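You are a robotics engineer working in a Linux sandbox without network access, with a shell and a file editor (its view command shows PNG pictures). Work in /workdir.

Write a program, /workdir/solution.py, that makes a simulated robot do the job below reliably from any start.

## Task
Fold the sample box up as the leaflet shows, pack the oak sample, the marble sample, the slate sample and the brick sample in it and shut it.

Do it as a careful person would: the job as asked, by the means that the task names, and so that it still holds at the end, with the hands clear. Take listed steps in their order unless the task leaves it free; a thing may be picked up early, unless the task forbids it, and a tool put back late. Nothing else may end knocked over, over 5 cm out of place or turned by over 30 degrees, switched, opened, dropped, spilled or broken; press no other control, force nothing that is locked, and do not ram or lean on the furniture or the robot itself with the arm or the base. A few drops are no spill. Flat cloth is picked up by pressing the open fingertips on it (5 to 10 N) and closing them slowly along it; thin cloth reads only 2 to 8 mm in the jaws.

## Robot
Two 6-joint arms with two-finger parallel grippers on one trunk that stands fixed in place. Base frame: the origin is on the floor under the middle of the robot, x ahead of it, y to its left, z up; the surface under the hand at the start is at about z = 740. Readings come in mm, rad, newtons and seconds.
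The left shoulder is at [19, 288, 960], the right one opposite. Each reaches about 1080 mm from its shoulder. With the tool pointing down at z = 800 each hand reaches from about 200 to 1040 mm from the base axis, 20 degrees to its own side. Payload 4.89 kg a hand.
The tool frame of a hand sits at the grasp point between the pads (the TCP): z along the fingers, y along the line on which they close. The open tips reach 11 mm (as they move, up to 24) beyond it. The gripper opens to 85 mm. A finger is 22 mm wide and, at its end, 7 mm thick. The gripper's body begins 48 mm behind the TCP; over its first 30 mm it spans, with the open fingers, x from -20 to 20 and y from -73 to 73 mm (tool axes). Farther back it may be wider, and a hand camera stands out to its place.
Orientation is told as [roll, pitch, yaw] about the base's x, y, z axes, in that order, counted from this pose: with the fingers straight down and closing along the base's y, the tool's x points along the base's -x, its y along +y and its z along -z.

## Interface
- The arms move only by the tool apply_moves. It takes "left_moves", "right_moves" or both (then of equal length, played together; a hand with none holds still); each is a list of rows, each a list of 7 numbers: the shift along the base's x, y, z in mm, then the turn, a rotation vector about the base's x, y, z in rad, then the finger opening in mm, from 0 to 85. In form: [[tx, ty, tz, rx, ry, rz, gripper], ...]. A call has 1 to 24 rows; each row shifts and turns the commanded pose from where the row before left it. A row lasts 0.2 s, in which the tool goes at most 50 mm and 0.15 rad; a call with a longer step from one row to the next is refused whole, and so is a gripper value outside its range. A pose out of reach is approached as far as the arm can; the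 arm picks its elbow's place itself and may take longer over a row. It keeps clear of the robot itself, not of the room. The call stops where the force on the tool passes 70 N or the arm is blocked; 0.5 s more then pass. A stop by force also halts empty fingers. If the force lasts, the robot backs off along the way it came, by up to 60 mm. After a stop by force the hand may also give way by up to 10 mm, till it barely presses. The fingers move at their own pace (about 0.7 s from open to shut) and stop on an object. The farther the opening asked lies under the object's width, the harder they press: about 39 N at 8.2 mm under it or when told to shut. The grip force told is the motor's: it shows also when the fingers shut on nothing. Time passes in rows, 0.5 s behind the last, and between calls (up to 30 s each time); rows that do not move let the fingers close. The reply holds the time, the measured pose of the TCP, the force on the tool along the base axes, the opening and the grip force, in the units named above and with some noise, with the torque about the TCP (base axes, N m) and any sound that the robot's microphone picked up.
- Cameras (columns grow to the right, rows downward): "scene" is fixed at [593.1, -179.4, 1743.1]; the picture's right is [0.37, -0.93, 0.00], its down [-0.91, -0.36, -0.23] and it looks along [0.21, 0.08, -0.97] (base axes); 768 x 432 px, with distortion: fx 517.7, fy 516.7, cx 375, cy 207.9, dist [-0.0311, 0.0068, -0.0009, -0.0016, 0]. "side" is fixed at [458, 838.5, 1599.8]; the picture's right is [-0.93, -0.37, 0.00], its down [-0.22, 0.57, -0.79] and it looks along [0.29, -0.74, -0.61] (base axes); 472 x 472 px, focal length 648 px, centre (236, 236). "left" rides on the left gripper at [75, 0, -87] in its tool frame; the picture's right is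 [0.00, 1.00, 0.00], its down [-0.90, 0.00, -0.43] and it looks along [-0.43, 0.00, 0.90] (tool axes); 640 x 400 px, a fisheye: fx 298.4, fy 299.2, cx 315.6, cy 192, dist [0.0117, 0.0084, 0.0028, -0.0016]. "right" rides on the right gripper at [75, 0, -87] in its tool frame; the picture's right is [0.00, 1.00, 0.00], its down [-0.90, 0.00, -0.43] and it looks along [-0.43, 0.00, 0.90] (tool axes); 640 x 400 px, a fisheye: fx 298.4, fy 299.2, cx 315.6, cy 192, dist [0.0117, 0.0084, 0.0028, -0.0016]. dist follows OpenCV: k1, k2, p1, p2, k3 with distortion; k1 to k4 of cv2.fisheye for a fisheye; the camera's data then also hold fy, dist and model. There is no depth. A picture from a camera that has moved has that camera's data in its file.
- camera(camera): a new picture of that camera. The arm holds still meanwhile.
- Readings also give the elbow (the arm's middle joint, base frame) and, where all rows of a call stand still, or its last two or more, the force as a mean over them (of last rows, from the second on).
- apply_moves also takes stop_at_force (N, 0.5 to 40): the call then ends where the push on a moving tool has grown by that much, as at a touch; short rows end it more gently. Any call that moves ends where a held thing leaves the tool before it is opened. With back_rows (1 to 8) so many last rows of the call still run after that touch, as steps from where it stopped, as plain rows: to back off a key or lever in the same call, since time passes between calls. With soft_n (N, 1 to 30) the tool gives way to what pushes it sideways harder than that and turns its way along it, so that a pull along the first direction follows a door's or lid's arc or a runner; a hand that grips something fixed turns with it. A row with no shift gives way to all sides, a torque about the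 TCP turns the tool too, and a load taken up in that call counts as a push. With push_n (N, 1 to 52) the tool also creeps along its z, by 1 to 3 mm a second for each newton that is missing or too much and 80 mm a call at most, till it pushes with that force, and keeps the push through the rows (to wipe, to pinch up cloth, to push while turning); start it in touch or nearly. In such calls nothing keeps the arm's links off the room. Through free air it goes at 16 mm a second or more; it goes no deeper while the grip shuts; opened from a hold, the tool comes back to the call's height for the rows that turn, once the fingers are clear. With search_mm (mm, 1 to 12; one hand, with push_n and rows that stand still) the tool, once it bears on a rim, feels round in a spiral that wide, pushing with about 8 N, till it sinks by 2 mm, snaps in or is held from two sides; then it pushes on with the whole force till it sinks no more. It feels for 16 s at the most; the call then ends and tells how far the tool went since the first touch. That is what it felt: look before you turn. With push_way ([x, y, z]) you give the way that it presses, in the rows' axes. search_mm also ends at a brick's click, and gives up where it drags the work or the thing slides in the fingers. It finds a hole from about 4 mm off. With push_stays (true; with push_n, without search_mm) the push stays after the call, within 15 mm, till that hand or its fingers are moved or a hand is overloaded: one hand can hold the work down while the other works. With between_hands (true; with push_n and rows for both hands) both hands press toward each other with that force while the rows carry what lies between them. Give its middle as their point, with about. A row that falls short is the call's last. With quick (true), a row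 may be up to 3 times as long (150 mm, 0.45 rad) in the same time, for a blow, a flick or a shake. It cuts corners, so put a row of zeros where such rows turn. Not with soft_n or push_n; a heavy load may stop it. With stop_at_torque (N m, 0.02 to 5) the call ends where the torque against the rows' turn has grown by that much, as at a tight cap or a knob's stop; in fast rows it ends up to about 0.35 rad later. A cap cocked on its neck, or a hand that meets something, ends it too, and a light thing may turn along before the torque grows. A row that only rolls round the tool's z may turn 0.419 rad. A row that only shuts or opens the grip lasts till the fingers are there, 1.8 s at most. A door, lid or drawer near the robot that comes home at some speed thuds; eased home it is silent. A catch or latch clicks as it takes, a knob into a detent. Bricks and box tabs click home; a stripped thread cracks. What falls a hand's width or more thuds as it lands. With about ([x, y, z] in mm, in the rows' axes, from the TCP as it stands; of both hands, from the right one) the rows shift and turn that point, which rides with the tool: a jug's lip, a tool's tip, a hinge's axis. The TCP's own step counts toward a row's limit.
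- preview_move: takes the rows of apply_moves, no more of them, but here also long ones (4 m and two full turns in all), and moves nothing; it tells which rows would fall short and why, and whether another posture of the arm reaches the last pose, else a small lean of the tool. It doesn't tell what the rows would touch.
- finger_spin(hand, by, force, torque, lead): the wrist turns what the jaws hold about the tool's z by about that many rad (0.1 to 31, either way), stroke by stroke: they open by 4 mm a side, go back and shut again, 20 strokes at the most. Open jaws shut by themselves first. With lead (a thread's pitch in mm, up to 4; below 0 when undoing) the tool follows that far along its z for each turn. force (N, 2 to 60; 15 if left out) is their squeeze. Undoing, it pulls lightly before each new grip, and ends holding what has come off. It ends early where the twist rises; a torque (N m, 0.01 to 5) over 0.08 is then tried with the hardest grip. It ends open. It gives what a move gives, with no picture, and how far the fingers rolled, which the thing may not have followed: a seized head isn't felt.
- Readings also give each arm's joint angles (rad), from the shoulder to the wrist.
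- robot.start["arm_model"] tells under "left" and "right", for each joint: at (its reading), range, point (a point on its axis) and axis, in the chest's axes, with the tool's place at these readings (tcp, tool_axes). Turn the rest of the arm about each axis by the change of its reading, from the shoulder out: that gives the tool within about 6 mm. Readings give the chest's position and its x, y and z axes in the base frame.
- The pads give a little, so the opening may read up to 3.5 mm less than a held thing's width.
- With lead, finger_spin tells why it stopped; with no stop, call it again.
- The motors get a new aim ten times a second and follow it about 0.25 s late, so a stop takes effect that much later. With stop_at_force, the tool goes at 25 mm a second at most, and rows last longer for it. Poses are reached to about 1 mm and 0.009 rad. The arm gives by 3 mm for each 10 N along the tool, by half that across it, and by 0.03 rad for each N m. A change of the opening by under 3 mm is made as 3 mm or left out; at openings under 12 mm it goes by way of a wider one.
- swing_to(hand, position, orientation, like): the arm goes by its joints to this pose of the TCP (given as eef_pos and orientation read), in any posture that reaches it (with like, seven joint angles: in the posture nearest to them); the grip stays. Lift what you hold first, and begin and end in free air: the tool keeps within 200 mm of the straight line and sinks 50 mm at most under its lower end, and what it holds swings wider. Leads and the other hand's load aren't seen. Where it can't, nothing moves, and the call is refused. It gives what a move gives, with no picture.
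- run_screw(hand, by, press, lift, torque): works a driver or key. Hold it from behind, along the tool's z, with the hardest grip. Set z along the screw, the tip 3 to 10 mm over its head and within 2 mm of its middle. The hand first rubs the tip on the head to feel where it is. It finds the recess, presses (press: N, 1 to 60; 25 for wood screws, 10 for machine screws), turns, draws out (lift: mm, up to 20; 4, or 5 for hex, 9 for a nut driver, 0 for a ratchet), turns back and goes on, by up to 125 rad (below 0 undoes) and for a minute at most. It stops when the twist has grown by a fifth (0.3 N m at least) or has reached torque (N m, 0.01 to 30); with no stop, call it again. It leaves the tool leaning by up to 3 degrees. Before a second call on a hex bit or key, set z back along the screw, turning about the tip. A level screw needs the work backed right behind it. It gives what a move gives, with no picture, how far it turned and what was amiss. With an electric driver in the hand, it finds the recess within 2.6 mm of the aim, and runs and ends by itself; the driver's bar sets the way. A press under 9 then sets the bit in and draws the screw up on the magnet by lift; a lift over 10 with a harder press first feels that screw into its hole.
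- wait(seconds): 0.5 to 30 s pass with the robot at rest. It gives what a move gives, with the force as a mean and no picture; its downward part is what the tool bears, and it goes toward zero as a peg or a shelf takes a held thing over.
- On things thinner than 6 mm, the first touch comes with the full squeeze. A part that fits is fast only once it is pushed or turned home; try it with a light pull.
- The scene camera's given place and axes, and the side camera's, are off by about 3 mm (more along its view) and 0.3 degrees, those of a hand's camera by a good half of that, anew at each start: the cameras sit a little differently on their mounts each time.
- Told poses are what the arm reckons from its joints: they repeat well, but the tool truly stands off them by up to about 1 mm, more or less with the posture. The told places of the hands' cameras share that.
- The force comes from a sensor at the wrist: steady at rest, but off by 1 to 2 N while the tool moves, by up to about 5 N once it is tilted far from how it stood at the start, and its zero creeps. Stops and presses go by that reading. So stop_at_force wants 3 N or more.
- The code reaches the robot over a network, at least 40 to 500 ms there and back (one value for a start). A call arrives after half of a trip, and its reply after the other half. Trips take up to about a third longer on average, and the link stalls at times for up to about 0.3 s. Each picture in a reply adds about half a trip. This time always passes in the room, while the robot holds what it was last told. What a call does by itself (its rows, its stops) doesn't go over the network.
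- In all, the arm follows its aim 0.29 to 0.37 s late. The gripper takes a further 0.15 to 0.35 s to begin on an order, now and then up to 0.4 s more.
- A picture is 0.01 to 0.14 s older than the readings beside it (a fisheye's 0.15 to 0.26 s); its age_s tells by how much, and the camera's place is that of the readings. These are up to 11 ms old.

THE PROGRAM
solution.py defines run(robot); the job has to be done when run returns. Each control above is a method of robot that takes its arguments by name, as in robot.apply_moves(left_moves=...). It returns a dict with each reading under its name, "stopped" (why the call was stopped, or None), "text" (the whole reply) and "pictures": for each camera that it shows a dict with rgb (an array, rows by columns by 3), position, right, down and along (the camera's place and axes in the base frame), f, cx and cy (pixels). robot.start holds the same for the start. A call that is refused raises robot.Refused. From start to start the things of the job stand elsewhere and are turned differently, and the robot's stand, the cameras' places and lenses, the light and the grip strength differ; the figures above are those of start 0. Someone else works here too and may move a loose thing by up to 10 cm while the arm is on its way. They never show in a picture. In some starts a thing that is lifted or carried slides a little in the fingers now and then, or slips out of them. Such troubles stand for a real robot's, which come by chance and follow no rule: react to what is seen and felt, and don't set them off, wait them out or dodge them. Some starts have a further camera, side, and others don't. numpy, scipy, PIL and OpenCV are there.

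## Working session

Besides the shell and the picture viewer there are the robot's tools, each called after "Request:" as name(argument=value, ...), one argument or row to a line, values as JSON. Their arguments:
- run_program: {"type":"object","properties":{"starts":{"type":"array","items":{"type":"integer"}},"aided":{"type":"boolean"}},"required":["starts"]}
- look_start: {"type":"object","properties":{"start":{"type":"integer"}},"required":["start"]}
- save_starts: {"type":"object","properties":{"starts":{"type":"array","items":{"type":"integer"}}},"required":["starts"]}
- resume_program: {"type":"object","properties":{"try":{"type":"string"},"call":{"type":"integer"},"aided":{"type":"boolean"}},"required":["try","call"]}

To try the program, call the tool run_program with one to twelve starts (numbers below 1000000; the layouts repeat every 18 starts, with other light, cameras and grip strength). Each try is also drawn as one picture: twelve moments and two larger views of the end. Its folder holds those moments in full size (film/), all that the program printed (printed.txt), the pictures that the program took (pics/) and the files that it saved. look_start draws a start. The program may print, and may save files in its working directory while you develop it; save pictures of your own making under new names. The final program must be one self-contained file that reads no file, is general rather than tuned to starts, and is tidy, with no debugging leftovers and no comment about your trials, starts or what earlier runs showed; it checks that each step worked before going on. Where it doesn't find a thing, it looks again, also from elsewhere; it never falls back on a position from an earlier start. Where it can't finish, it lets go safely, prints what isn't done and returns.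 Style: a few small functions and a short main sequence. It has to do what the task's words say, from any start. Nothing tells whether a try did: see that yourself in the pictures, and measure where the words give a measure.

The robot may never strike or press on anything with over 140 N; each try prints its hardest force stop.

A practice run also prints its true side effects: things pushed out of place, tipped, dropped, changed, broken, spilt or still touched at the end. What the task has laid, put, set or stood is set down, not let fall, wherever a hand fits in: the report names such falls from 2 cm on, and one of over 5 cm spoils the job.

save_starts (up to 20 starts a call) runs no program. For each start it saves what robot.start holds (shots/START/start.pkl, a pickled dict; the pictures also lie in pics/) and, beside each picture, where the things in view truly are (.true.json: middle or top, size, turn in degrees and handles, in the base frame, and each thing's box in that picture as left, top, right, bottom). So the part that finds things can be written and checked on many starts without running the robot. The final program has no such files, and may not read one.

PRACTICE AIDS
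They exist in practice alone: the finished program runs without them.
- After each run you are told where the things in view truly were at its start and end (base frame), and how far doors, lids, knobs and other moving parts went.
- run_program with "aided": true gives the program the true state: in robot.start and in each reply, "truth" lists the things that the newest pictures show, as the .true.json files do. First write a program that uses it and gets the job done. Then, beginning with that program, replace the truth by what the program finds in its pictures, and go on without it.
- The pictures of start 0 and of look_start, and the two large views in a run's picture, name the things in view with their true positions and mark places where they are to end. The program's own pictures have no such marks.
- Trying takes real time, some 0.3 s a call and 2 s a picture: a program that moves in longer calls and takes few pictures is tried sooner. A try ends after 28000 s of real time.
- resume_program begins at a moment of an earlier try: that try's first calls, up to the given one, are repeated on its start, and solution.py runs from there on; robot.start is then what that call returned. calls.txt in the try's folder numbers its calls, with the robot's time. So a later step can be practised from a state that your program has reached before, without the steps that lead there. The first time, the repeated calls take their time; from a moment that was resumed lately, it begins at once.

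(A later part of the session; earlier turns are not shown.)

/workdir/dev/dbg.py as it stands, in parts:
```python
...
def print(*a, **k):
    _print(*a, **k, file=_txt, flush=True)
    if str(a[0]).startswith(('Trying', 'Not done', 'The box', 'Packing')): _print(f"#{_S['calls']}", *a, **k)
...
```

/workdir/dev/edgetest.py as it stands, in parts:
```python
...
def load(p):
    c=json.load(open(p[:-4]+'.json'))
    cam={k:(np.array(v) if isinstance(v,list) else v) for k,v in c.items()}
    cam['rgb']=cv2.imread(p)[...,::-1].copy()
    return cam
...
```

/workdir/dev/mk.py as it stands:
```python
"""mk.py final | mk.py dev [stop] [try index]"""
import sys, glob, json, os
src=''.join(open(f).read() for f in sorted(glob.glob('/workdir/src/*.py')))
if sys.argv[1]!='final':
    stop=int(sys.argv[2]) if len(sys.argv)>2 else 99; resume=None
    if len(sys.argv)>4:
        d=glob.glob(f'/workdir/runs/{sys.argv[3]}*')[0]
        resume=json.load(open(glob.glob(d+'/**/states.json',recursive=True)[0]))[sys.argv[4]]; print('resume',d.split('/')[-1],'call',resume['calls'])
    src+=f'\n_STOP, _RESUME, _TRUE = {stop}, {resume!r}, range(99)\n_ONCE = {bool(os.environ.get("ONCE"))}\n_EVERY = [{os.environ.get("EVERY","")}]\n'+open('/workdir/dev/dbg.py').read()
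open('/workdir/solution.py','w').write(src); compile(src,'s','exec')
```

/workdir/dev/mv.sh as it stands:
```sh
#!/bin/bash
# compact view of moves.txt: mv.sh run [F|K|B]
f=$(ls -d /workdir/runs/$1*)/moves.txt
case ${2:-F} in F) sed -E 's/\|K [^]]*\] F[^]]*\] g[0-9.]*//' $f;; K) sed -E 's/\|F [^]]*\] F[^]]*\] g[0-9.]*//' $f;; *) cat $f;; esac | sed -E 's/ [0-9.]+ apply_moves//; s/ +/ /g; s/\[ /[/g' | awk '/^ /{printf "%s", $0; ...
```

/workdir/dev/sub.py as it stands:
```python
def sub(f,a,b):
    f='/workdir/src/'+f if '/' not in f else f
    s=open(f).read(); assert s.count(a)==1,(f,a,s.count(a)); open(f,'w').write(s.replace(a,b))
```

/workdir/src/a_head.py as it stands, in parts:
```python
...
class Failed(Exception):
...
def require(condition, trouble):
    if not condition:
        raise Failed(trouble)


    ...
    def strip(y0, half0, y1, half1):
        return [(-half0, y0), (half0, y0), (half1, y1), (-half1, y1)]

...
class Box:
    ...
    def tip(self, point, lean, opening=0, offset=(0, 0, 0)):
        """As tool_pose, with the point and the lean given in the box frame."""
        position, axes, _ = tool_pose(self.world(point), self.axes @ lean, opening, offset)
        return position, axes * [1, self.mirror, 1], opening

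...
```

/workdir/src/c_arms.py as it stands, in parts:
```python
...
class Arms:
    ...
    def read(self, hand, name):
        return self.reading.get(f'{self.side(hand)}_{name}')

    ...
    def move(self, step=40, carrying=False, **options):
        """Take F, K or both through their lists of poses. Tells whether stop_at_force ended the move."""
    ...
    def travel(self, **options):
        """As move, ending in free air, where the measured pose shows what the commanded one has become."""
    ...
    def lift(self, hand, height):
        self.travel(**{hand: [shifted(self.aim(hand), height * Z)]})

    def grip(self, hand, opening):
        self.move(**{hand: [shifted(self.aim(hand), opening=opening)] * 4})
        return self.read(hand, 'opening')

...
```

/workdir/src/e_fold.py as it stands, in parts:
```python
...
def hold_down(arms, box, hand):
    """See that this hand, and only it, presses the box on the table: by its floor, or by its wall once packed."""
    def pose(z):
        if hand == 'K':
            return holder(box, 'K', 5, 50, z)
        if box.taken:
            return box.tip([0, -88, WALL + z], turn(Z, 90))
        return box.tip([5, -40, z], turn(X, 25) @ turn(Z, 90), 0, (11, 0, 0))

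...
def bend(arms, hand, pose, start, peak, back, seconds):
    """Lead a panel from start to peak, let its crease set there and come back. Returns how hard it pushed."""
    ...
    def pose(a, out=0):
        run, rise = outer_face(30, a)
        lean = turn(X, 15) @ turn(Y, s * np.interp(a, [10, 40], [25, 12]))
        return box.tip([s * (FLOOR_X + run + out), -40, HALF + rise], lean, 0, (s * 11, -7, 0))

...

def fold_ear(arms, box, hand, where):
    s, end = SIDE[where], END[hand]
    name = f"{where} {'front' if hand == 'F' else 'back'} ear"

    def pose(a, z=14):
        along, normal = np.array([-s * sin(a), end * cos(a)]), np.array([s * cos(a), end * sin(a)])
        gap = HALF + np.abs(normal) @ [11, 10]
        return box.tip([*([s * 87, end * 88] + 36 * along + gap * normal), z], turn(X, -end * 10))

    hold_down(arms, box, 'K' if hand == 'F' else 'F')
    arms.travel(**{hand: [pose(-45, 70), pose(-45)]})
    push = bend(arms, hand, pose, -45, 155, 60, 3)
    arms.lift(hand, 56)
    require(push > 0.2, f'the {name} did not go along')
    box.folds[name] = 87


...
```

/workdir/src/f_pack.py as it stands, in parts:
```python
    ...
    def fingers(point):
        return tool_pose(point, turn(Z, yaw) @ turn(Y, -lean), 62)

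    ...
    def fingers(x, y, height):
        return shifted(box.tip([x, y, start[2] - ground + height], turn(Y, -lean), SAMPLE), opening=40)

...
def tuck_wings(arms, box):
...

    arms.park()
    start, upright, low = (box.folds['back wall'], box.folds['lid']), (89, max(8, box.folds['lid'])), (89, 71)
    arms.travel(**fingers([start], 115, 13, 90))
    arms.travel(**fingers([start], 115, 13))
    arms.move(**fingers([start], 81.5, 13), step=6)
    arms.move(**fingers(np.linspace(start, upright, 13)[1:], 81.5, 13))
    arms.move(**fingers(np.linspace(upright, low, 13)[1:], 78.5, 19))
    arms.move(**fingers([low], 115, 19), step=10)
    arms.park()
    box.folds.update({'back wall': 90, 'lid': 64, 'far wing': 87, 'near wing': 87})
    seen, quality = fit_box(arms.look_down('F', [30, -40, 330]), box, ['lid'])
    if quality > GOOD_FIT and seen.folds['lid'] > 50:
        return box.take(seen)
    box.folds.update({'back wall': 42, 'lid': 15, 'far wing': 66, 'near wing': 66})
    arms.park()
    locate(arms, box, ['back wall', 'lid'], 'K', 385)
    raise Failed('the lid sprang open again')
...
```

View /tmp/leaf.png

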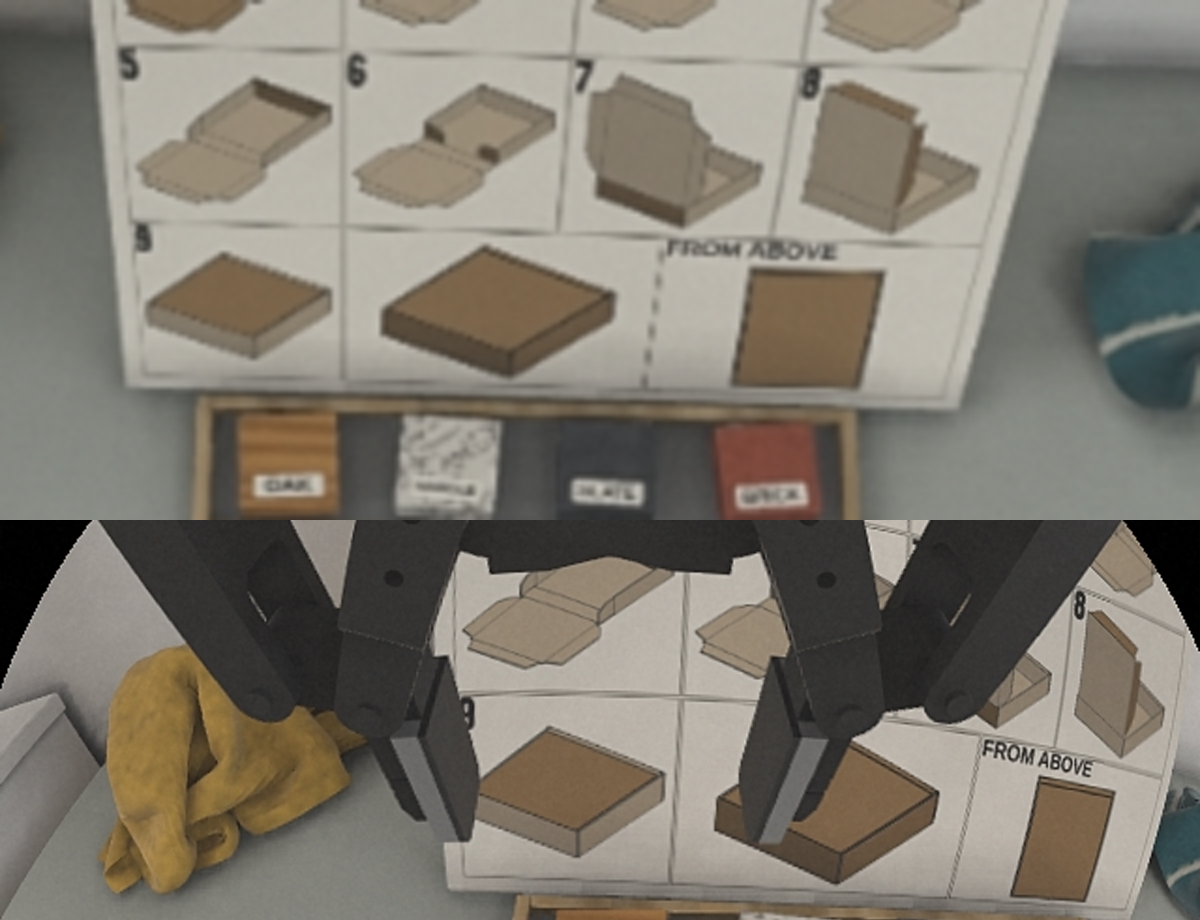

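```bash
cd /workdir; python3 - <<'E'
import sys; sys.path.insert(0,'dev')
from sub import sub
sub('e_fold.py', '''def fold_ear(arms, box, hand, where):
''','''def fold_ear(arms, box, hand, where):
    """Bend an ear inward, and feel between the jaws that it has stayed there."""
''')
sub('e_fold.py', '''    hold_down(arms, box, 'K' if hand == 'F' else 'F')
    arms.travel(**{hand: [pose(-45, 70), pose(-45)]})
    push = bend(arms, hand, pose, -45, 155, 60, 3)
    arms.lift(hand, 56)
    require(push > 0.2, f'the {name} did not go along')
''','''    def jaws(z):
        return box.tip([s * 60, end * 90, z], np.eye(3), 34)

    hold_down(arms, box, 'K' if hand == 'F' else 'F')
    arms.travel(**{hand: [pose(-45, 70), pose(-45)]})
    bend(arms, hand, pose, -45, 155, 60, 3)
    arms.travel(**{hand: [pose(60, 60), *[jaws(60)] * 4, jaws(22)]})
    stayed = arms.grip(hand, 0) > 1.5
    arms.travel(**{hand: [*[jaws(22)] * 4, jaws(70)]})
    require(stayed, f'the {name} did not stay folded')
''')
E
python3 dev/mk.py dev
```

```text
(no output)
```

Request:
run_program(
  starts=[1010,1019,2002,3016,40013,50007],
)

```text
start 1010: the program ran to its end; ended at 804 s after 323 calls; force stops 0; side effects: none; picture: runs/054_start1010/film.png
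truly, at the start (base frame, mm): sample box middle [731.0, -86.0, 741.0], turned 1.0 degrees; oak sample middle [958.0, 83.0, 753.0], turned -87.0 degrees; sample box inside top [731.0, -84.0, 743.0], turned 1.0 degrees; marble sample middle [958.0, 4.0, 753.0], turned -94.0 degrees; slate sample middle [958.0, -75.0, 753.0], turned -92.0 degrees; brick sample middle [958.0, -154.0, 753.0], turned -85.0 degrees; sample box left lid wing middle [629.0, 131.0, 741.0], turned to 0.0 degrees (shut 90.0, open 0.0); sample box left back ear middle [622.0, 22.0, 741.0], turned to 0.0 degrees (shut 90.0, open 0.0); sample box left front ear middle [628.0, -201.0, 741.0], turned to 0.0 degrees (shut 90.0, open 0.0); sample box lid middle [726.0, 131.0, 741.0], turned to 0.0 degrees (shut 90.0, open 0.0); sample box lid flap middle [723.0, 233.0, 741.0], turned to 0.0 degrees (shut 90.0, open 0.0); sample box back wall middle [728.0, 25.0, 741.0], turned to -0.0 degrees (shut 90.0, open 0.0); sample box left side middle [625.0, -89.0, 741.0], turned to 0.0 degrees (shut 90.0, open 0.0); sample box inner wall middle [735.0, -243.0, 741.0], turned to 0.0 degrees (shut 90.0, open 0.0); sample box wall top middle [735.0, -220.0, 741.0], turned to 0.0 degrees (shut 90.0, open 0.0); sample box front wall middle [734.0, -197.0, 741.0], turned to -0.0 degrees (shut 90.0, open 0.0)
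truly, at the end (base frame, mm): sample box middle [728.0, -75.0, 741.0], turned 1.0 degrees; oak sample middle [759.0, -105.0, 751.0], turned -89.0 degrees; sample box inside top [728.0, -74.0, 743.0], turned 1.0 degrees; marble sample middle [757.0, -39.0, 751.0], turned -90.0 degrees; slate sample middle [700.0, -106.0, 751.0], turned -89.0 degrees; brick sample middle [697.0, -40.0, 751.0], turned -89.0 degrees; sample box left front ear middle [667.0, -165.0, 761.0], turned to 89.5 degrees (shut 90.0, open 0.0)
truly, parts that move: sample box left lid wing turns from 90 (shut) to 0 (open) degrees: 0 at the start, -0.4 to 114.2 on the way, 87 at the end; sample box left back ear turns from 90 (shut) to 0 (open) degrees: 0 at the start, -51.8 to 153.6 on the way, 89.5 at the end; sample box left front ear turns from 90 (shut) to 0 (open) degrees: 0 at the start, -51.8 to 152.6 on the way, 89.5 at the end; sample box lid turns from 90 (shut) to 0 (open) degrees: 0 at the start, -2.5 to 90.5 on the way, 90.5 at the end; sample box lid flap turns from 90 (shut) to 0 (open) degrees: 0 at the start, 0 to 111.3 on the way, 89.4 at the end; sample box back wall turns from 90 (shut) to 0 (open) degrees: -0 at the start, -0 to 90.6 on the way, 89.5 at the end; sample box left side turns from 90 (shut) to 0 (open) degrees: 0 at the start, 0 to 152.3 on the way, 89.4 at the end; sample box inner wall turns from 90 (shut) to 0 (open) degrees: 0 at the start, 0 to 115.4 on the way, 87.2 at the end
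#323 The box is folded, packed and shut.

start 1019: the program ran to its end; ended at 762 s after 331 calls; force stops 0; side effects: none; picture: runs/054_start1019/film.png
truly, at the start (base frame, mm): sample box middle [795.0, -60.0, 741.0], turned 19.0 degrees; oak sample middle [989.0, -160.0, 753.0], turned 92.0 degrees; sample box inside top [794.0, -58.0, 743.0], turned 19.0 degrees; marble sample middle [990.0, -81.0, 753.0], turned 85.0 degrees; slate sample middle [990.0, -2.0, 753.0], turned 87.0 degrees; brick sample middle [991.0, 77.0, 753.0], turned 94.0 degrees; sample box left front ear middle [732.0, -201.0, 741.0], turned to 0.0 degrees (shut 90.0, open 0.0); sample box left lid wing middle [631.0, 116.0, 741.0], turned to 0.0 degrees (shut 90.0, open 0.0); sample box inner wall middle [846.0, -207.0, 741.0], turned to 0.0 degrees (shut 90.0, open 0.0); sample box left side middle [694.0, -95.0, 741.0], turned to 0.0 degrees (shut 90.0, open 0.0); sample box wall top middle [839.0, -186.0, 741.0], turned to 0.0 degrees (shut 90.0, open 0.0); sample box front wall middle [831.0, -165.0, 741.0], turned to -0.0 degrees (shut 90.0, open 0.0); sample box lid flap middle [689.0, 241.0, 741.0], turned to 0.0 degrees (shut 90.0, open 0.0); sample box lid middle [723.0, 145.0, 741.0], turned to -0.0 degrees (shut 90.0, open 0.0); sample box left back ear middle [658.0, 10.0, 741.0], turned to 0.0 degrees (shut 90.0, open 0.0); sample box back wall middle [758.0, 45.0, 741.0], turned to -0.0 degrees (shut 90.0, open 0.0)
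truly, at the end (base frame, mm): sample box middle [777.0, -77.0, 741.0], turned 1.0 degrees; oak sample middle [804.0, -108.0, 751.0], turned 91.0 degrees; sample box inside top [777.0, -76.0, 743.0], turned 1.0 degrees; marble sample middle [805.0, -41.0, 751.0], turned 90.0 degrees; slate sample middle [743.0, -43.0, 751.0], turned 90.0 degrees; brick sample middle [743.0, -108.0, 751.0], turned 90.0 degrees
truly, parts that move: sample box left front ear turns from 90 (shut) to 0 (open) degrees: 0 at the start, -43.4 to 152.4 on the way, 89.5 at the end; sample box left lid wing turns from 90 (shut) to 0 (open) degrees: 0 at the start, -0.3 to 114.2 on the way, 86.9 at the end; sample box inner wall turns from 90 (shut) to 0 (open) degrees: 0 at the start, 0 to 118 on the way, 89.8 at the end; sample box left side turns from 90 (shut) to 0 (open) degrees: 0 at the start, 0 to 150 on the way, 88.9 at the end; sample box wall top turns from 90 (shut) to 0 (open) degrees: 0 at the start, 0 to 97.9 on the way, 89.1 at the end; sample box front wall turns from 90 (shut) to 0 (open) degrees: -0 at the start, -0 to 91.9 on the way, 89.2 at the end; sample box lid flap turns from 90 (shut) to 0 (open) degrees: 0 at the start, 0 to 111.4 on the way, 89.7 at the end; sample box lid turns from 90 (shut) to 0 (open) degrees: -0 at the start, -2.9 to 90.3 on the way, 90.3 at the end
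#331 The box is folded, packed and shut.

start 2002: the program ran to its end; ended at 764 s after 324 calls; force stops 0; side effects: none; picture: runs/054_start2002/film.png
truly, at the start (base frame, mm): sample box middle [767.0, -77.0, 741.0], turned 6.0 degrees; oak sample middle [958.0, 83.0, 753.0], turned -87.0 degrees; sample box inside top [767.0, -76.0, 743.0], turned 6.0 degrees; marble sample middle [958.0, 4.0, 753.0], turned -94.0 degrees; slate sample middle [958.0, -75.0, 753.0], turned -92.0 degrees; brick sample middle [958.0, -154.0, 753.0], turned -85.0 degrees; sample box lid flap middle [734.0, 240.0, 741.0], turned to 0.0 degrees (shut 90.0, open 0.0); sample box left front ear middle [673.0, -200.0, 741.0], turned to 0.0 degrees (shut 90.0, open 0.0); sample box inner wall middle [783.0, -233.0, 741.0], turned to 0.0 degrees (shut 90.0, open 0.0); sample box wall top middle [781.0, -211.0, 741.0], turned to 0.0 degrees (shut 90.0, open 0.0); sample box left lid wing middle [648.0, 131.0, 741.0], turned to 0.0 degrees (shut 90.0, open 0.0); sample box front wall middle [778.0, -188.0, 741.0], turned to -0.0 degrees (shut 90.0, open 0.0); sample box lid middle [745.0, 139.0, 741.0], turned to 0.0 degrees (shut 90.0, open 0.0); sample box left side middle [661.0, -88.0, 741.0], turned to 0.0 degrees (shut 90.0, open 0.0); sample box right lid wing middle [841.0, 151.0, 741.0], turned to 0.0 degrees (shut 90.0, open 0.0); sample box right front ear middle [884.0, -178.0, 741.0], turned to 0.0 degrees (shut 90.0, open 0.0)
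truly, at the end (base frame, mm): sample box middle [725.0, -77.0, 741.0], turned 1.0 degrees; oak sample middle [757.0, -107.0, 751.0], turned -89.0 degrees; sample box inside top [725.0, -75.0, 743.0], turned 1.0 degrees; marble sample middle [755.0, -40.0, 751.0], turned -89.0 degrees; slate sample middle [695.0, -107.0, 751.0], turned -89.0 degrees; brick sample middle [692.0, -41.0, 751.0], turned -89.0 degrees; sample box left front ear middle [664.0, -166.0, 761.0], turned to 89.5 degrees (shut 90.0, open 0.0)
truly, parts that move: sample box lid flap turns from 90 (shut) to 0 (open) degrees: 0 at the start, 0 to 111.6 on the way, 90.1 at the end; sample box left front ear turns from 90 (shut) to 0 (open) degrees: 0 at the start, -53.1 to 150.9 on the way, 89.5 at the end; sample box inner wall turns from 90 (shut) to 0 (open) degrees: 0 at the start, 0 to 110.9 on the way, 86.5 at the end; sample box wall top turns from 90 (shut) to 0 (open) degrees: 0 at the start, 0 to 98.1 on the way, 92.4 at the end; sample box left lid wing turns from 90 (shut) to 0 (open) degrees: 0 at the start, -0.3 to 113.8 on the way, 87 at the end; sample box front wall turns from 90 (shut) to 0 (open) degrees: -0 at the start, -0 to 91.3 on the way, 89.2 at the end; sample box lid turns from 90 (shut) to 0 (open) degrees: 0 at the start, -2.4 to 90 on the way, 90 at the end; sample box left side turns from 90 (shut) to 0 (open) degrees: 0 at the start, 0 to 152.6 on the way, 89.5 at the end
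#324 The box is folded, packed and shut.

start 3016: the program ran to its end; ended at 734 s after 323 calls; force stops 0; side effects: none; picture: runs/054_start3016/film.png
truly, at the start (base frame, mm): sample box middle [779.0, -64.0, 741.0], turned -1.0 degrees; oak sample middle [958.0, 133.0, 753.0], turned -87.0 degrees; sample box inside top [779.0, -62.0, 743.0], turned -1.0 degrees; marble sample middle [958.0, 54.0, 753.0], turned -94.0 degrees; slate sample middle [958.0, -25.0, 753.0], turned -92.0 degrees; brick sample middle [958.0, -104.0, 753.0], turned -85.0 degrees; sample box left front ear middle [672.0, -175.0, 741.0], turned to 0.0 degrees (shut 90.0, open 0.0); sample box left side middle [673.0, -63.0, 741.0], turned to 0.0 degrees (shut 90.0, open 0.0); sample box front wall middle [778.0, -175.0, 741.0], turned to -0.0 degrees (shut 90.0, open 0.0); sample box wall top middle [777.0, -198.0, 741.0], turned to 0.0 degrees (shut 90.0, open 0.0); sample box inner wall middle [777.0, -220.0, 741.0], turned to 0.0 degrees (shut 90.0, open 0.0); sample box left lid wing middle [685.0, 157.0, 741.0], turned to 0.0 degrees (shut 90.0, open 0.0); sample box left back ear middle [674.0, 48.0, 741.0], turned to 0.0 degrees (shut 90.0, open 0.0); sample box lid middle [781.0, 153.0, 741.0], turned to 0.0 degrees (shut 90.0, open 0.0); sample box lid flap middle [782.0, 255.0, 741.0], turned to 0.0 degrees (shut 90.0, open 0.0); sample box back wall middle [780.0, 47.0, 741.0], turned to -0.0 degrees (shut 90.0, open 0.0)
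truly, at the end (base frame, mm): sample box middle [726.0, -81.0, 741.0], turned 1.0 degrees; oak sample middle [759.0, -112.0, 751.0], turned -89.0 degrees; sample box inside top [726.0, -79.0, 743.0], turned 1.0 degrees; marble sample middle [755.0, -46.0, 751.0], turned -88.0 degrees; slate sample middle [695.0, -114.0, 751.0], turned -88.0 degrees; brick sample middle [696.0, -47.0, 751.0], turned -88.0 degrees; sample box left front ear middle [665.0, -171.0, 761.0], turned to 89.5 degrees (shut 90.0, open 0.0)
truly, parts that move: sample box left front ear turns from 90 (shut) to 0 (open) degrees: 0 at the start, -42.7 to 153.2 on the way, 89.5 at the end; sample box left side turns from 90 (shut) to 0 (open) degrees: 0 at the start, 0 to 149.8 on the way, 89 at the end; sample box front wall turns from 90 (shut) to 0 (open) degrees: -0 at the start, -0 to 92.2 on the way, 89.2 at the end; sample box wall top turns from 90 (shut) to 0 (open) degrees: 0 at the start, 0 to 97.3 on the way, 89.3 at the end; sample box inner wall turns from 90 (shut) to 0 (open) degrees: 0 at the start, 0 to 117.4 on the way, 89.7 at the end; sample box left lid wing turns from 90 (shut) to 0 (open) degrees: 0 at the start, -0.2 to 113.6 on the way, 86.9 at the end; sample box left back ear turns from 90 (shut) to 0 (open) degrees: 0 at the start, -42.7 to 155.8 on the way, 89.5 at the end; sample box lid turns from 90 (shut) to 0 (open) degrees: 0 at the start, -3 to 90.2 on the way, 90.2 at the end
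#323 The box is folded, packed and shut.

start 40013: the program ran to its end; ended at 713 s after 324 calls; force stops 0; side effects: none; picture: runs/054_start40013/film.png
truly, at the start (base frame, mm): sample box middle [738.0, -109.0, 741.0], turned 11.0 degrees; oak sample middle [958.0, -16.0, 753.0], turned -87.0 degrees; sample box inside top [737.0, -107.0, 743.0], turned 11.0 degrees; marble sample middle [958.0, -95.0, 753.0], turned -94.0 degrees; slate sample middle [958.0, -174.0, 753.0], turned -92.0 degrees; brick sample middle [958.0, -253.0, 753.0], turned -85.0 degrees; sample box lid flap middle [674.0, 204.0, 741.0], turned to 0.0 degrees (shut 90.0, open 0.0); sample box left lid wing middle [599.0, 88.0, 741.0], turned to 0.0 degrees (shut 90.0, open 0.0); sample box lid middle [694.0, 104.0, 741.0], turned to 0.0 degrees (shut 90.0, open 0.0); sample box left front ear middle [656.0, -240.0, 741.0], turned to 0.0 degrees (shut 90.0, open 0.0); sample box right lid wing middle [789.0, 126.0, 741.0], turned to 0.0 degrees (shut 90.0, open 0.0); sample box left back ear middle [612.0, -21.0, 741.0], turned to 0.0 degrees (shut 90.0, open 0.0); sample box back wall middle [716.0, 1.0, 741.0], turned to -0.0 degrees (shut 90.0, open 0.0); sample box left side middle [634.0, -130.0, 741.0], turned to 0.0 degrees (shut 90.0, open 0.0); sample box right back ear middle [819.0, 21.0, 741.0], turned to 0.0 degrees (shut 90.0, open 0.0); sample box inner wall middle [769.0, -262.0, 741.0], turned to 0.0 degrees (shut 90.0, open 0.0)
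truly, at the end (base frame, mm): sample box middle [724.0, -91.0, 741.0], turned -2.0 degrees; oak sample middle [753.0, -123.0, 751.0], turned -92.0 degrees; sample box inside top [724.0, -89.0, 743.0], turned -2.0 degrees; marble sample middle [754.0, -56.0, 751.0], turned -92.0 degrees; slate sample middle [692.0, -120.0, 751.0], turned -92.0 degrees; brick sample middle [695.0, -54.0, 751.0], turned -92.0 degrees; sample box left front ear middle [659.0, -177.0, 761.0], turned to 89.5 degrees (shut 90.0, open 0.0)
truly, parts that move: sample box lid flap turns from 90 (shut) to 0 (open) degrees: 0 at the start, 0 to 111.9 on the way, 90 at the end; sample box left lid wing turns from 90 (shut) to 0 (open) degrees: 0 at the start, -0.3 to 113.9 on the way, 87.1 at the end; sample box lid turns from 90 (shut) to 0 (open) degrees: 0 at the start, -2.9 to 90 on the way, 90 at the end; sample box left front ear turns from 90 (shut) to 0 (open) degrees: 0 at the start, -48.2 to 152.7 on the way, 89.5 at the end; sample box right lid wing turns from 90 (shut) to 0 (open) degrees: 0 at the start, 0 to 115 on the way, 87 at the end; sample box left back ear turns from 90 (shut) to 0 (open) degrees: 0 at the start, -48.2 to 155.3 on the way, 89.5 at the end; sample box back wall turns from 90 (shut) to 0 (open) degrees: -0 at the start, -0 to 90.7 on the way, 90 at the end; sample box left side turns from 90 (shut) to 0 (open) degrees: 0 at the start, 0 to 151.3 on the way, 89.7 at the end
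#324 The box is folded, packed and shut.

start 50007: the program ran to its end; ended at 852 s after 324 calls; force stops 0; side effects: none; picture: runs/054_start50007/film.png
truly, at the start (base frame, mm): sample box middle [732.0, 85.0, 741.0], turned 16.0 degrees; oak sample middle [954.0, 172.0, 753.0], turned -88.0 degrees; sample box inside top [731.0, 87.0, 743.0], turned 16.0 degrees; marble sample middle [953.0, 93.0, 753.0], turned -95.0 degrees; slate sample middle [951.0, 14.0, 753.0], turned -93.0 degrees; brick sample middle [949.0, -65.0, 753.0], turned -86.0 degrees; sample box left front ear middle [661.0, -52.0, 741.0], turned to 0.0 degrees (shut 90.0, open 0.0); sample box lid middle [672.0, 294.0, 741.0], turned to -0.0 degrees (shut 90.0, open 0.0); sample box right lid wing middle [765.0, 323.0, 741.0], turned to 0.0 degrees (shut 90.0, open 0.0); sample box back wall middle [701.0, 192.0, 741.0], turned to -0.0 degrees (shut 90.0, open 0.0); sample box left lid wing middle [578.0, 270.0, 741.0], turned to 0.0 degrees (shut 90.0, open 0.0); sample box lid flap middle [644.0, 392.0, 741.0], turned to 0.0 degrees (shut 90.0, open 0.0); sample box left side middle [630.0, 56.0, 741.0], turned to 0.0 degrees (shut 90.0, open 0.0); sample box right back ear middle [803.0, 220.0, 741.0], turned to 0.0 degrees (shut 90.0, open 0.0); sample box left back ear middle [600.0, 163.0, 741.0], turned to 0.0 degrees (shut 90.0, open 0.0); sample box inner wall middle [774.0, -66.0, 741.0], turned to 0.0 degrees (shut 90.0, open 0.0)
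truly, at the end (base frame, mm): sample box middle [727.0, -81.0, 741.0], turned 1.0 degrees; oak sample middle [761.0, -111.0, 751.0], turned -90.0 degrees; sample box inside top [727.0, -79.0, 743.0], turned 1.0 degrees; marble sample middle [757.0, -45.0, 751.0], turned -91.0 degrees; slate sample middle [696.0, -112.0, 751.0], turned -90.0 degrees; brick sample middle [697.0, -46.0, 751.0], turned -90.0 degrees; sample box left front ear middle [665.0, -170.0, 761.0], turned to 89.5 degrees (shut 90.0, open 0.0)
truly, parts that move: sample box left front ear turns from 90 (shut) to 0 (open) degrees: 0 at the start, -32.6 to 151.5 on the way, 89.5 at the end; sample box lid turns from 90 (shut) to 0 (open) degrees: -0 at the start, -2.5 to 90.1 on the way, 90.1 at the end; sample box right lid wing turns from 90 (shut) to 0 (open) degrees: 0 at the start, 0 to 115.1 on the way, 86.9 at the end; sample box back wall turns from 90 (shut) to 0 (open) degrees: -0 at the start, -0 to 90.7 on the way, 89.4 at the end; sample box left lid wing turns from 90 (shut) to 0 (open) degrees: 0 at the start, -0.1 to 114 on the way, 86.9 at the end; sample box lid flap turns from 90 (shut) to 0 (open) degrees: 0 at the start, 0 to 112 on the way, 89.7 at the end; sample box left side turns from 90 (shut) to 0 (open) degrees: 0 at the start, 0 to 147.4 on the way, 89 at the end; sample box right back ear turns from 90 (shut) to 0 (open) degrees: 0 at the start, -27.9 to 149.9 on the way, 89.5 at the end
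#324 The box is folded, packed and shut.
```

```bash
cd /workdir; cat > dev/stats.py <<'E'
import sys,re,glob,collections
D=collections.defaultdict(list)
for pat in sys.argv[1:]:
  for r in sorted(glob.glob(f'/workdir/runs/{pat}*')):
    step=None; k=collections.Counter()
    for l in open(r+'/log.txt'):
        m=re.match(r'\[(-?\d+)\]',l)
        if m: step=int(m[1]); continue
        for m in re.finditer(r'fit#\d+ q([\d.]+) \[([^\]]*)\](.*)',l):
            k[step,'q']+=1; D[step,'q',min(k[step,'q'],9) if step>=0 else 0].append((float(m[1]),r[-6:]))
            for h in re.finditer(r'([a-z ]+?)(-?\d+)(?= |$)',m[3].strip()):
                if 'z' not in h[1]: D[step,h[1].strip(),k[step,'q']].append((float(h[2]),r[-6:]))
        m=re.search(r'(oak|marble|slate|brick)#\d+ ([\d.]+)',l)
        if m: k[step,m[1]]+=1; D[step,m[1],k[step,m[1]]].append((float(m[2]),r[-6:]))
        m=re.match(r'\s+push ([\d.]+)',l)
        if m: D[step,'push',0].append((float(m[1]),r[-6:]))
out=collections.defaultdict(list)
for (s,n,i),v in D.items(): out[s].append(f'{n}{i or ""}:{min(v)[0]:g}..{max(v)[0]:g}')
for s in out: print(s,' '.join(out[s]))
E
python3 dev/stats.py 053 054; grep -E "^\[|fit#" runs/054_start40013/log.txt | awk '/^\[/{s=$1;next}{print s,$0}' | sed -n '9,40p' | cut -c1-90
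```

```text
-2 q:0.93..0.97
-1 q:0.58..0.98
0 q1:0.93..0.98 q2:0.61..0.63 q3:0.94..0.97 q4:0.6..0.62 q5:0.96..0.97 push:6.3..8.5
1 q1:0.86..0.94 far s1:46..54 push:12.1..14.7
2 q1:0.78..0.92 far s1:87..90 push:12..13.5 q2:0.79..0.92
3 push:0.3..1.9
4 push:0.2..1.6
5 push:3.5..9.7
6 push:8.1..14.3
7 q1:0.72..0.89 fw1:88..91
8 q1:0.8..0.91
9 push:0.4..1.6
10 push:0.4..2
11 push:0.9..2.1 q1:0.86..0.94 bw1:39..40
12 push:0.6..4.6 q1:0.87..0.95 bw1:37..40
13 push:2.2..5 q1:0.87..0.96 bw1:36..39
14 push:2.2..8.3 q1:0.87..0.97 bw1:36..39
15 push:0.4..1.5 q1:0.83..0.95 bw1:7..9
16 q1:0.95..0.99 bw1:3..11 oak1:0.52..0.62 oak2:0.45..0.6 oak3:0.43..0.63 q2:0.95..0.99 bw2:2..11 oak4:0.45..0.6
17 q1:0.95..0.99 bw1:2..11 marble1:0.78..0.9 marble2:0.73..0.78 marble3:0.62..0.75 q2:0.95..0.99 bw2:2..10 marble4:0.89..0.97
18 q1:0.95..0.99 bw1:2..11 slate1:0.34..0.44 slate2:0.37..0.49 slate3:0.41..0.51 q2:0.95..0.99 bw2:2..11 slate4:0.43..0.67
19 q1:0.95..0.99 bw1:2..10 brick1:0.43..0.61 brick2:0.38..0.62 brick3:0.34..0.64 q2:0.95..0.99 bw2:2..11 brick4:0.51..0.66
20 push:0.7..2.3 q1:0.92..0.96 bw1:40..41
21 q1:0.98..0.99 lid1:64..68
22 q1:0.97..0.99 q2:0.88..0.99 lid2:90..90
23 q1:0.95..0.98
[0]    fit#34 q0.96 [670.1 -84.4   1.3] 
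[0]    fit#34 q0.61 [661.4  72.2   5.1] 
[0]    fit#42 q0.96 [640.1 -77.2   0. ] 
[0]    fit#42 q0.62 [634.1  79.3   4.3] 
[0]    fit#44 q0.97 [640.6 -77.    0. ] 
[1]    fit#59 q0.93 [636.  -77.2  -0.9]  far s50
[2]    fit#67 q0.91 [635.6 -77.1  -1.2]  far s87
[2]    fit#75 q0.90 [638.4 -76.9  -0.2] 
[7]    fit#122 q0.87 [638.4 -76.9  -0.2]  fw90
[8]    fit#128 q0.89 [637.1 -77.3  -0.2] 
[11]    fit#156 q0.94 [637.7 -77.3  -0.5]  bw39
[12]    fit#166 q0.95 [638.4 -77.3  -0.4]  bw38
[13]    fit#176 q0.96 [638.3 -77.3  -0.4]  bw37
[14]    fit#186 q0.97 [638.5 -77.3  -0.4]  bw37
[15]    fit#194 q0.95 [638.9 -77.3  -0.1]  bw7
[16]    fit#197 q0.97 [638.6 -78.2   0.1]  bw10
[16]    fit#214 q0.97 [638.5 -78.1   0. ]  bw9
[17]    fit#218 q0.97 [638.4 -78.1  -0. ]  bw9
[17]    fit#235 q0.97 [638.5 -78.    0. ]  bw9
[18]    fit#239 q0.97 [638.5 -78.1   0. ]  bw9
[18]    fit#256 q0.97 [638.5 -78.2   0. ]  bw9
[19]    fit#260 q0.97 [638.6 -77.9  -0. ]  bw9
[19]    fit#277 q0.97 [638.4 -78.1   0. ]  bw9
[20]    fit#290 q0.92 [638.8 -78.1  -0.4]  bw40
[21]    fit#304 q0.98 [627.7 -85.9  -2.3]  lid68
[22]    fit#316 q0.99 [627.7 -86.3  -2.3] 
[22]    fit#318 q0.95 [627.7 -86.3  -2.3]  lid90
[23]    fit#324 q0.97 [722.3 -90.7  -2.1] 
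```

```bash
cd /workdir; for r in runs/053* runs/054*; do echo -n "${r:9} "; grep -E "^\[|fit#" $r/log.txt | awk '/^\[/{s=$1;next} s=="[20]"||s=="[21]"||s=="[22]"{sub(/.*q[0-9.]+ /,""); printf "%s ",$0} END{print ""}' | tr -s ' '; done; dev/mv.sh 054_start40013 B | sed -n '/^\[21\]/,/^\[22\]/p'; dev/mv.sh 054_start3016 B | sed -n '/^\[21\]/,/^\[23\]/p'
```

```text
start51 [642. -76. 1.3] bw41 [641.9 -76.8 2.6] lid66 [641.8 -77. 2.2] [641.8 -77. 2.2] lid90 
start52 [641.7 -76.5 -0.4] bw41 [640.5 -77.4 0.9] lid66 [640.3 -76.2 0.6] [640.3 -76.2 0.6] lid90 
start53 [646.7 -75.8 0.4] bw41 [646.7 -77.3 1.8] lid67 [647. -78.3 1.4] [647. -78.3 1.4] lid90 
start54 [647.1 -74.6 -0.7] bw40 [646.8 -74.9 1. ] lid66 [646.5 -75. 1.1] [646.5 -75. 1.1] lid90 
start55 [643.2 -77.3 -1.2] bw41 [641.5 -84.3 -0.3] lid66 [641.2 -87.1 -0.3] [641.2 -87.1 -0.3] lid90 
start57 [646.5 -78. 0.8] bw41 [646.3 -82.2 2.2] lid66 [646.3 -84.7 1.6] [646.3 -84.7 1.6] lid90 
start1010 [647.8 -76.2 -0.3] bw41 [648.4 -76.7 1. ] lid66 [648.2 -75.9 0.9] [648.2 -75.9 0.9] lid90 
start1019 [694.8 -74.9 -0.4] bw41 [694.3 -77.1 1.2] lid65 [694.4 -78.1 0.8] [694.4 -78.1 0.8] lid90 
start2002 [640.6 -74.9 -0.4] bw41 [640.6 -76.9 1.2] lid66 [640.5 -76.8 0.7] [640.5 -76.8 0.7] lid90 
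start3016 [639.9 -76.9 0.6] bw41 [638.8 -79.7 2.1] lid65 [638.9 -82.1 1.7] [638.9 -82.1 1.7] lid90 
start40013 [638.8 -78.1 -0.4] bw40 [627.7 -85.9 -2.3] lid68 [627.7 -86.3 -2.3] [627.7 -86.3 -2.3] lid90 
start50007 [637.9 -75.1 -0.4] bw41 [637.9 -78.5 1.1] lid64 [638.2 -80.9 0.9] [638.2 -80.9 0.9] lid90 
[21] tuck the wings in
291 |F [0.1 -88.5 193.6] F[0.3 0.2 -0.3] g0.0 |K [87.6 230.6 263.3] F[-0.1 0.1 0.2] g0.0 
292 |F [-206.4 -353.5 270. ] F[0.8 0.7 0.6] g0.0 |K [-211.7 507.2 268.8] F[-0.6 0.2 0.1] g0.0 
293 |F [-128.1 219.4 205.8] F[-0.2 -0.7 -0.2] g26.0 |K [127.5 202.1 208.7] F[-0.2 0.6 1.5] g0.0 
294 |F [-127.6 219.2 116.4] F[0.2 -0.9 0.6] g26.0 |K [126.2 201.9 116.8] F[-0.5 0.6 2. ] g0.0 
295 |F [-95.9 220.1 116.2] F[-5. 0.3 1. ] g25.6 |K [93.8 202. 117. ] F[4.4 0.1 0.6] g0.0 
296 |F [-84.6 81.4 162.9] F[-3. 0.2 1.7] g26.4 |K [93.4 59.3 161.9] F[3.7 1.2 2.2] g0.0 
297 |F [-82.1 -14.8 69.3] F[-5.2 -1.7 4.7] g27.6 |K [90.4 -36.6 67.4] F[2. 1.9 0.7] g0.0 
298 |F [-105.2 -14.9 68.1] F[2. 0.4 1.5] g26.0 |K [114.3 -37.5 66.4] F[-2.2 1.5 2.3] g0.0 ['stopped in row 3 (right hand): the held thing left the tool; the commanded pos
299 |F [-116.3 -15.1 67.6] F[0.6 -0.3 0.8] g26.0 |K [126.7 -37.4 67.2] F[-2.2 1.9 2. ] g0.0 
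300 |F [-117. -15.5 208.4] F[0. 0. -0.3] g26.0 |K [126.5 -37.5 67.2] F[-2. 1.5 2. ] g0.0 
301 |F [-116.6 -15.2 208.2] F[-0.1 0.7 -0.5] g26.0 |K [126.5 -37.4 215. ] F[-1.7 1.3 1.6] g0.0 
302 |F [-206.2 -353.9 270.1] F[0.2 0.4 0.8] g0.0 |K [-211.7 505.7 269.4] F[0.2 0.6 0.3] g0.0 
303 |F [88.4 -40.5 208.1] F[-0.7 0.1 -0.3] g0.0 |K [-211.4 505.9 269.8] F[-0.4 0.4 0. ] g0.0 
[22] tuck the flap in
[21] tuck the wings in
291 |F [0.9 -88.9 192.5] F[0.6 -0.2 -0.6] g0.0 |K [86.8 230.7 263.7] F[-0.1 0.9 -1.1] g0.0 
292 |F [-214.1 -350. 270.5] F[1.2 -0.3 0. ] g0.0 |K [-204.7 508.5 270.7] F[-0.4 0.9 -0.5] g0.0 
293 |F [-127. 219. 207.] F[-0.4 0.1 -1. ] g26.1 |K [126. 199.1 208.6] F[-0.3 1.5 -0.9] g0.0 
294 |F [-127.2 218.7 117.8] F[0.1 -0. -0.8] g26.1 |K [126.7 200.5 117.9] F[-0.8 1. -0.3] g0.0 
295 |F [-95.1 219.4 117.7] F[-5.9 0.8 -0.7] g25.7 |K [94.8 200.6 118.4] F[4.9 0.3 -0.1] g0.0 
296 |F [-83.9 81.6 163. ] F[-3.6 0.9 -0.5] g26.1 |K [94.4 58.7 161.5] F[3.9 1.6 0. ] g0.0 
297 |F [-81.5 -14.6 69.7] F[-4.1 -0.6 3. ] g27.3 |K [90.9 -37.5 66.8] F[4.1 1.6 0.4] g0.0 
298 |F [-116.3 -14.5 68. ] F[0.3 0.5 -0.8] g26.1 |K [126. -37.7 66.3] F[0. 1.4 0.7] g0.0 
299 |F [-116.3 -14.7 208.6] F[0. 0.1 -0.9] g26.1 |K [125.9 -37.9 66.4] F[0.1 1.5 1.4] g0.0 
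300 |F [-116.4 -14.7 208.4] F[-0. -0.1 -1.2] g26.1 |K [126.2 -37.6 214. ] F[-0.7 1.5 0.4] g0.0 
301 |F [-213.1 -350.3 271.3] F[0.3 -0.6 0.2] g0.0 |K [-204.2 508.6 271.2] F[-0.7 0.7 0. ] g0.0 
302 |F [88.8 -38.4 210.3] F[0.2 -0.4 0.1] g0.0 |K [-204.2 508.7 270.9] F[-0.3 0.9 -0.4] g0.0 
[22] tuck the flap in
304 |F [-0.8 -61. 125.7] F[0.1 0.1 -0.4] g35.9 |K [0.7 103.8 24.6] F[-0.6 2.9 -0.2] g0.0 
305 |F [0.4 -85.2 74.4] F[0.6 0.3 0.2] g35.9 |K [0.5 103.4 24.6] F[-1. 1. 0.1] g0.0 
306 |F [0.8 -62.5 68. ] F[0.4 -3.4 0.6] g36.3 |K [0.6 103.8 24.6] F[-1. 2.9 -0.5] g0.0 
307 |F [0.9 -63.5 51.8] F[0.3 -7.2 1.8] g36.7 |K [0.6 104.6 24.5] F[-1.5 5. 0. ] g0.0 
308 |F [0.6 -89.2 53.3] F[0.2 0.1 0.2] g35.9 |K [0.5 103.2 24.4] F[-0.7 0.6 -0.8] g0.0 
309 |F [0.4 -90.2 36.5] F[-0.1 0.6 2.3] g35.9 |K [0.5 103.3 24.4] F[-0.7 0.5 -0.9] g0.0 
310 |F [0.6 -100.5 116.1] F[0.4 -0. -0.6] g35.9 |K [0.4 134.9 60.9] F[-0.4 0.4 -1.1] g0.0 
311 |F [0.1 -100.4 207.4] F[0.5 -0.1 -0.5] g35.9 |K [0.5 134.7 60.7] F[-0.9 0. -0.7] g0.0 
312 |F [0.2 -100.1 207.1] F[0.5 0.2 -0.6] g35.9 |K [0.1 134.8 206.4] F[-0.6 0.4 -0.2] g0.0 
313 |F [-221. -342.9 269.9] F[0.8 -0.5 -0.3] g0.0 |K [-189.7 515.8 270.8] F[-0.2 0.3 -0.4] g0.0 
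314 |F [88.5 -40. 138.9] F[0.2 -0.5 0.1] g0.0 |K [-189.8 515.9 270.6] F[-0.5 0.7 -0.4] g0.0 
316 |F [7.8 -20. 151.4] F[0.3 -0. -0.5] g0.0 |K [-194.1 516.6 270.6] F[-0.9 0.3 -0.6] g0.0 
[23] push the box onto the table
```

```bash
cd /workdir; python3 - <<'E'
import glob,re,json,numpy as np
for r in sorted(glob.glob('runs/049*')+glob.glob('runs/05[34]*')):
    n=int(r.split('start')[1]); T={t['name']:t for t in (lambda d: d if isinstance(d,list) else d.get('things',d))(json.load(open(glob.glob(f'shots/{n%18}/pics/*scene.true.json')[0])))}
    log=open(r+'/log.txt').read(); o=[]
    for s in ('oak','marble','slate','brick'):
        m=re.findall(s+r'#\d+ [\d.]+ \[([^\]]*)\]',log)
        if len(m)>=3: o.append(np.round(np.array(m[2].split(),float)-T[s+' sample']['centre'][:2]).tolist())
    m=re.search(r'fit#\d+ q0\.[89]\d \[([^\]]*)\]',log)
    print(n,o,np.round(np.array(m[1].split(),float)[:2]-T['sample box']['centre'][:2]))
E
dev/mv.sh 054_start1019 B | sed -n '/^\[19\]/,/^\[20\]/p' | cut -c1-130
```

```text
22 [] [12.  0.]
23 [[-2.0, -1.0], [-1.0, -1.0], [-2.0, -0.0], [-3.0, -1.0]] [5. 0.]
25 [[-4.0, -2.0], [-4.0, -2.0], [-3.0, -1.0], [-3.0, -1.0]] [ 6. -6.]
28 [] [-4. -3.]
31 [[-4.0, -2.0], [-3.0, -2.0], [-5.0, -2.0], [-4.0, -2.0]] [ 2. -4.]
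37 [] [4. 0.]
51 [[-4.0, 1.0], [-2.0, 3.0], [-3.0, 2.0], [-3.0, 2.0]] [7. 4.]
52 [[-4.0, 0.0], [-3.0, 0.0], [-3.0, 1.0], [-4.0, 1.0]] [ 1. -2.]
53 [[-2.0, 0.0], [-2.0, 0.0], [-2.0, 1.0], [-3.0, 0.0]] [-3.  1.]
54 [[-2.0, 2.0], [-2.0, 2.0], [-2.0, 2.0], [-2.0, 2.0]] [ 3. -0.]
55 [[-2.0, -2.0], [0.0, -1.0], [-1.0, -1.0], [-4.0, -2.0]] [ 5. -2.]
57 [[-3.0, 0.0], [-3.0, 1.0], [-4.0, 1.0], [-2.0, -0.0]] [-1. -3.]
1010 [[-1.0, -1.0], [-1.0, -0.0], [-3.0, 1.0], [-2.0, 1.0]] [-1.  9.]
1019 [[2.0, 0.0], [-2.0, -0.0], [1.0, -1.0], [1.0, -1.0]] [7. 1.]
2002 [[-3.0, -2.0], [-3.0, -2.0], [-2.0, -1.0], [-3.0, -0.0]] [ 2. -2.]
3016 [[-5.0, -2.0], [-4.0, -0.0], [-4.0, 0.0], [-6.0, 0.0]] [ 0. -1.]
40013 [[-3.0, 0.0], [-2.0, 0.0], [-3.0, 0.0], [-3.0, 0.0]] [ 6. -5.]
50007 [[-3.0, -1.0], [-2.0, -1.0], [-3.0, -1.0], [-3.0, -0.0]] [ 0. -1.]
[19] pack the brick sample
267 |F [-261.6 -357.6 270.8] F[0.1 -0.1 -0.3] g0.0 |K [-266.9 503.6 271.1] F[-1.1 0.6 0.5] g0.0 
269 |F [-261.9 -357.4 270.8] F[0. 0. -0.1] g0.0 |K [-266.8 503.8 271.1] F[-1. 0.8 0.4] g0.0 
271 |F [-261.9 -357.2 270.9] F[0.2 0.1 -0.2] g0.0 |K [270.4 153.9 130.6] F[0.1 0.1 -1.4] g61.9 
273 |F [-261.9 -357.2 270.9] F[0. 0. -0.3] g0.0 |K [271.6 154. 91.1] F[0.4 0.4 -0.5] g61.9 
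275 |F [-261.8 -357.2 270.9] F[0.4 0.2 -0.2] g0.0 |K [296.7 153.3 31.7] F[0.4 0.5 -1. ] g61.9 
276 |F [-261.9 -357.2 270.9] F[0.7 -0.3 -0.6] g0.0 |K [296.7 152.9 10.2] F[0.2 0.8 -0.3] g61.9 
277 |F [-261.8 -357.1 270.9] F[0.5 -0.2 -0.4] g0.0 |K [296.6 153.2 14.2] F[1. -0.3 -1. ] g61.9 
278 |F [-261.9 -357.2 270.9] F[0.5 0. -0.4] g0.0 |K [297.8 153.4 11.8] F[0.5 -0.2 -0.8] g47.9 
279 |F [-261.8 -357.1 270.9] F[0.2 0. -0.2] g0.0 |K [-30.6 -30.7 56.7] F[0.1 0.4 -1.7] g47.9 
280 |F [-261.8 -357.2 270.9] F[0.9 -0.3 -0.4] g0.0 |K [-29.9 -31. 10. ] F[0.3 0.4 -0.5] g47.9 
281 |F [-261.9 -357.2 270.9] F[0.6 0.2 0.1] g0.0 |K [-30.6 -31. 11.1] F[0.1 0.7 -0.2] g54.0 
282 |F [-261.8 -357.1 270.9] F[0.2 -0.5 -0.2] g0.0 |K [-30.8 -30.9 111.3] F[0.7 0.5 -1.6] g54.0 
283 |F [-261.9 -357.1 270.9] F[0.1 0.1 -0.1] g0.0 |K [-31.1 -31. 212.2] F[-0. 0.4 -0.8] g54.0 
284 |F [-261.7 -357. 270.9] F[0.1 0.2 -0.5] g0.0 |K [-268.9 503.2 270.4] F[-0.2 -0.1 -0.2] g0.0 
286 |F [-261.4 -357.2 270.9] F[0. -0.1 -0.4] g0.0 |K [-266.8 503.4 270.9] F[-0.2 0.2 0.4] g0.0 
[20] raise the lid
```

```bash
cd /workdir; python3 - <<'E'
import sys; sys.path.insert(0,'dev')
from sub import sub
sub('f_pack.py', '''    arms.move(**fingers([low], 115, 19), step=10)
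''','''    arms.move(**fingers([low], 89, 19, 5), step=4)
    arms.move(**fingers([low], 100, 19, 60), step=15)
''')
E
ONCE=1 EVERY=21 python3 dev/mk.py dev 99 054_start40013 21
```

```text
resume 054_start40013 call 290
```

Request:
resume_program(
  try="054_start40013",
  call=290,
  aided=true,
)

```text
start 40013: the program ran to its end; ended at 718 s after 66 calls; force stops 0; side effects: none; picture: runs/055_start40013/film.png
truly, at the start (base frame, mm): sample box middle [738.0, -109.0, 741.0], turned 11.0 degrees; oak sample middle [958.0, -16.0, 753.0], turned -87.0 degrees; sample box inside top [737.0, -107.0, 743.0], turned 11.0 degrees; marble sample middle [958.0, -95.0, 753.0], turned -94.0 degrees; slate sample middle [958.0, -174.0, 753.0], turned -92.0 degrees; brick sample middle [958.0, -253.0, 753.0], turned -85.0 degrees; sample box lid flap middle [674.0, 204.0, 741.0], turned to 0.0 degrees (shut 90.0, open 0.0); sample box left lid wing middle [599.0, 88.0, 741.0], turned to 0.0 degrees (shut 90.0, open 0.0); sample box lid middle [694.0, 104.0, 741.0], turned to 0.0 degrees (shut 90.0, open 0.0); sample box left front ear middle [656.0, -240.0, 741.0], turned to 0.0 degrees (shut 90.0, open 0.0); sample box right lid wing middle [789.0, 126.0, 741.0], turned to 0.0 degrees (shut 90.0, open 0.0); sample box left back ear middle [612.0, -21.0, 741.0], turned to 0.0 degrees (shut 90.0, open 0.0); sample box back wall middle [716.0, 1.0, 741.0], turned to -0.0 degrees (shut 90.0, open 0.0); sample box left side middle [634.0, -130.0, 741.0], turned to 0.0 degrees (shut 90.0, open 0.0); sample box right back ear middle [819.0, 21.0, 741.0], turned to 0.0 degrees (shut 90.0, open 0.0); sample box inner wall middle [769.0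, -262.0, 741.0], turned to 0.0 degrees (shut 90.0, open 0.0)
truly, at the end (base frame, mm): sample box middle [724.0, -81.0, 741.0], turned 1.0 degrees; oak sample middle [755.0, -112.0, 751.0], turned -89.0 degrees; sample box inside top [724.0, -79.0, 743.0], turned 1.0 degrees; marble sample middle [752.0, -45.0, 751.0], turned -89.0 degrees; slate sample middle [694.0, -112.0, 751.0], turned -89.0 degrees; brick sample middle [693.0, -46.0, 751.0], turned -89.0 degrees; sample box left front ear middle [663.0, -170.0, 761.0], turned to 89.5 degrees (shut 90.0, open 0.0)
truly, parts that move: sample box lid flap turns from 90 (shut) to 0 (open) degrees: 0 at the start, 0 to 111.9 on the way, 89.5 at the end; sample box left lid wing turns from 90 (shut) to 0 (open) degrees: 0 at the start, -0.3 to 113.9 on the way, 87.1 at the end; sample box lid turns from 90 (shut) to 0 (open) degrees: 0 at the start, -2.9 to 90.3 on the way, 90.3 at the end; sample box left front ear turns from 90 (shut) to 0 (open) degrees: 0 at the start, -48.2 to 152.7 on the way, 89.5 at the end; sample box right lid wing turns from 90 (shut) to 0 (open) degrees: 0 at the start, 0 to 115 on the way, 87.1 at the end; sample box left back ear turns from 90 (shut) to 0 (open) degrees: 0 at the start, -48.2 to 155.3 on the way, 89.5 at the end; sample box back wall turns from 90 (shut) to 0 (open) degrees: -0 at the start, -0 to 90.6 on the way, 89.5 at the end; sample box left side turns from 90 (shut) to 0 (open) degrees: 0 at the start, 0 to 151.3 on the way, 89.7 at the end
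#356 The box is folded, packed and shut.
```

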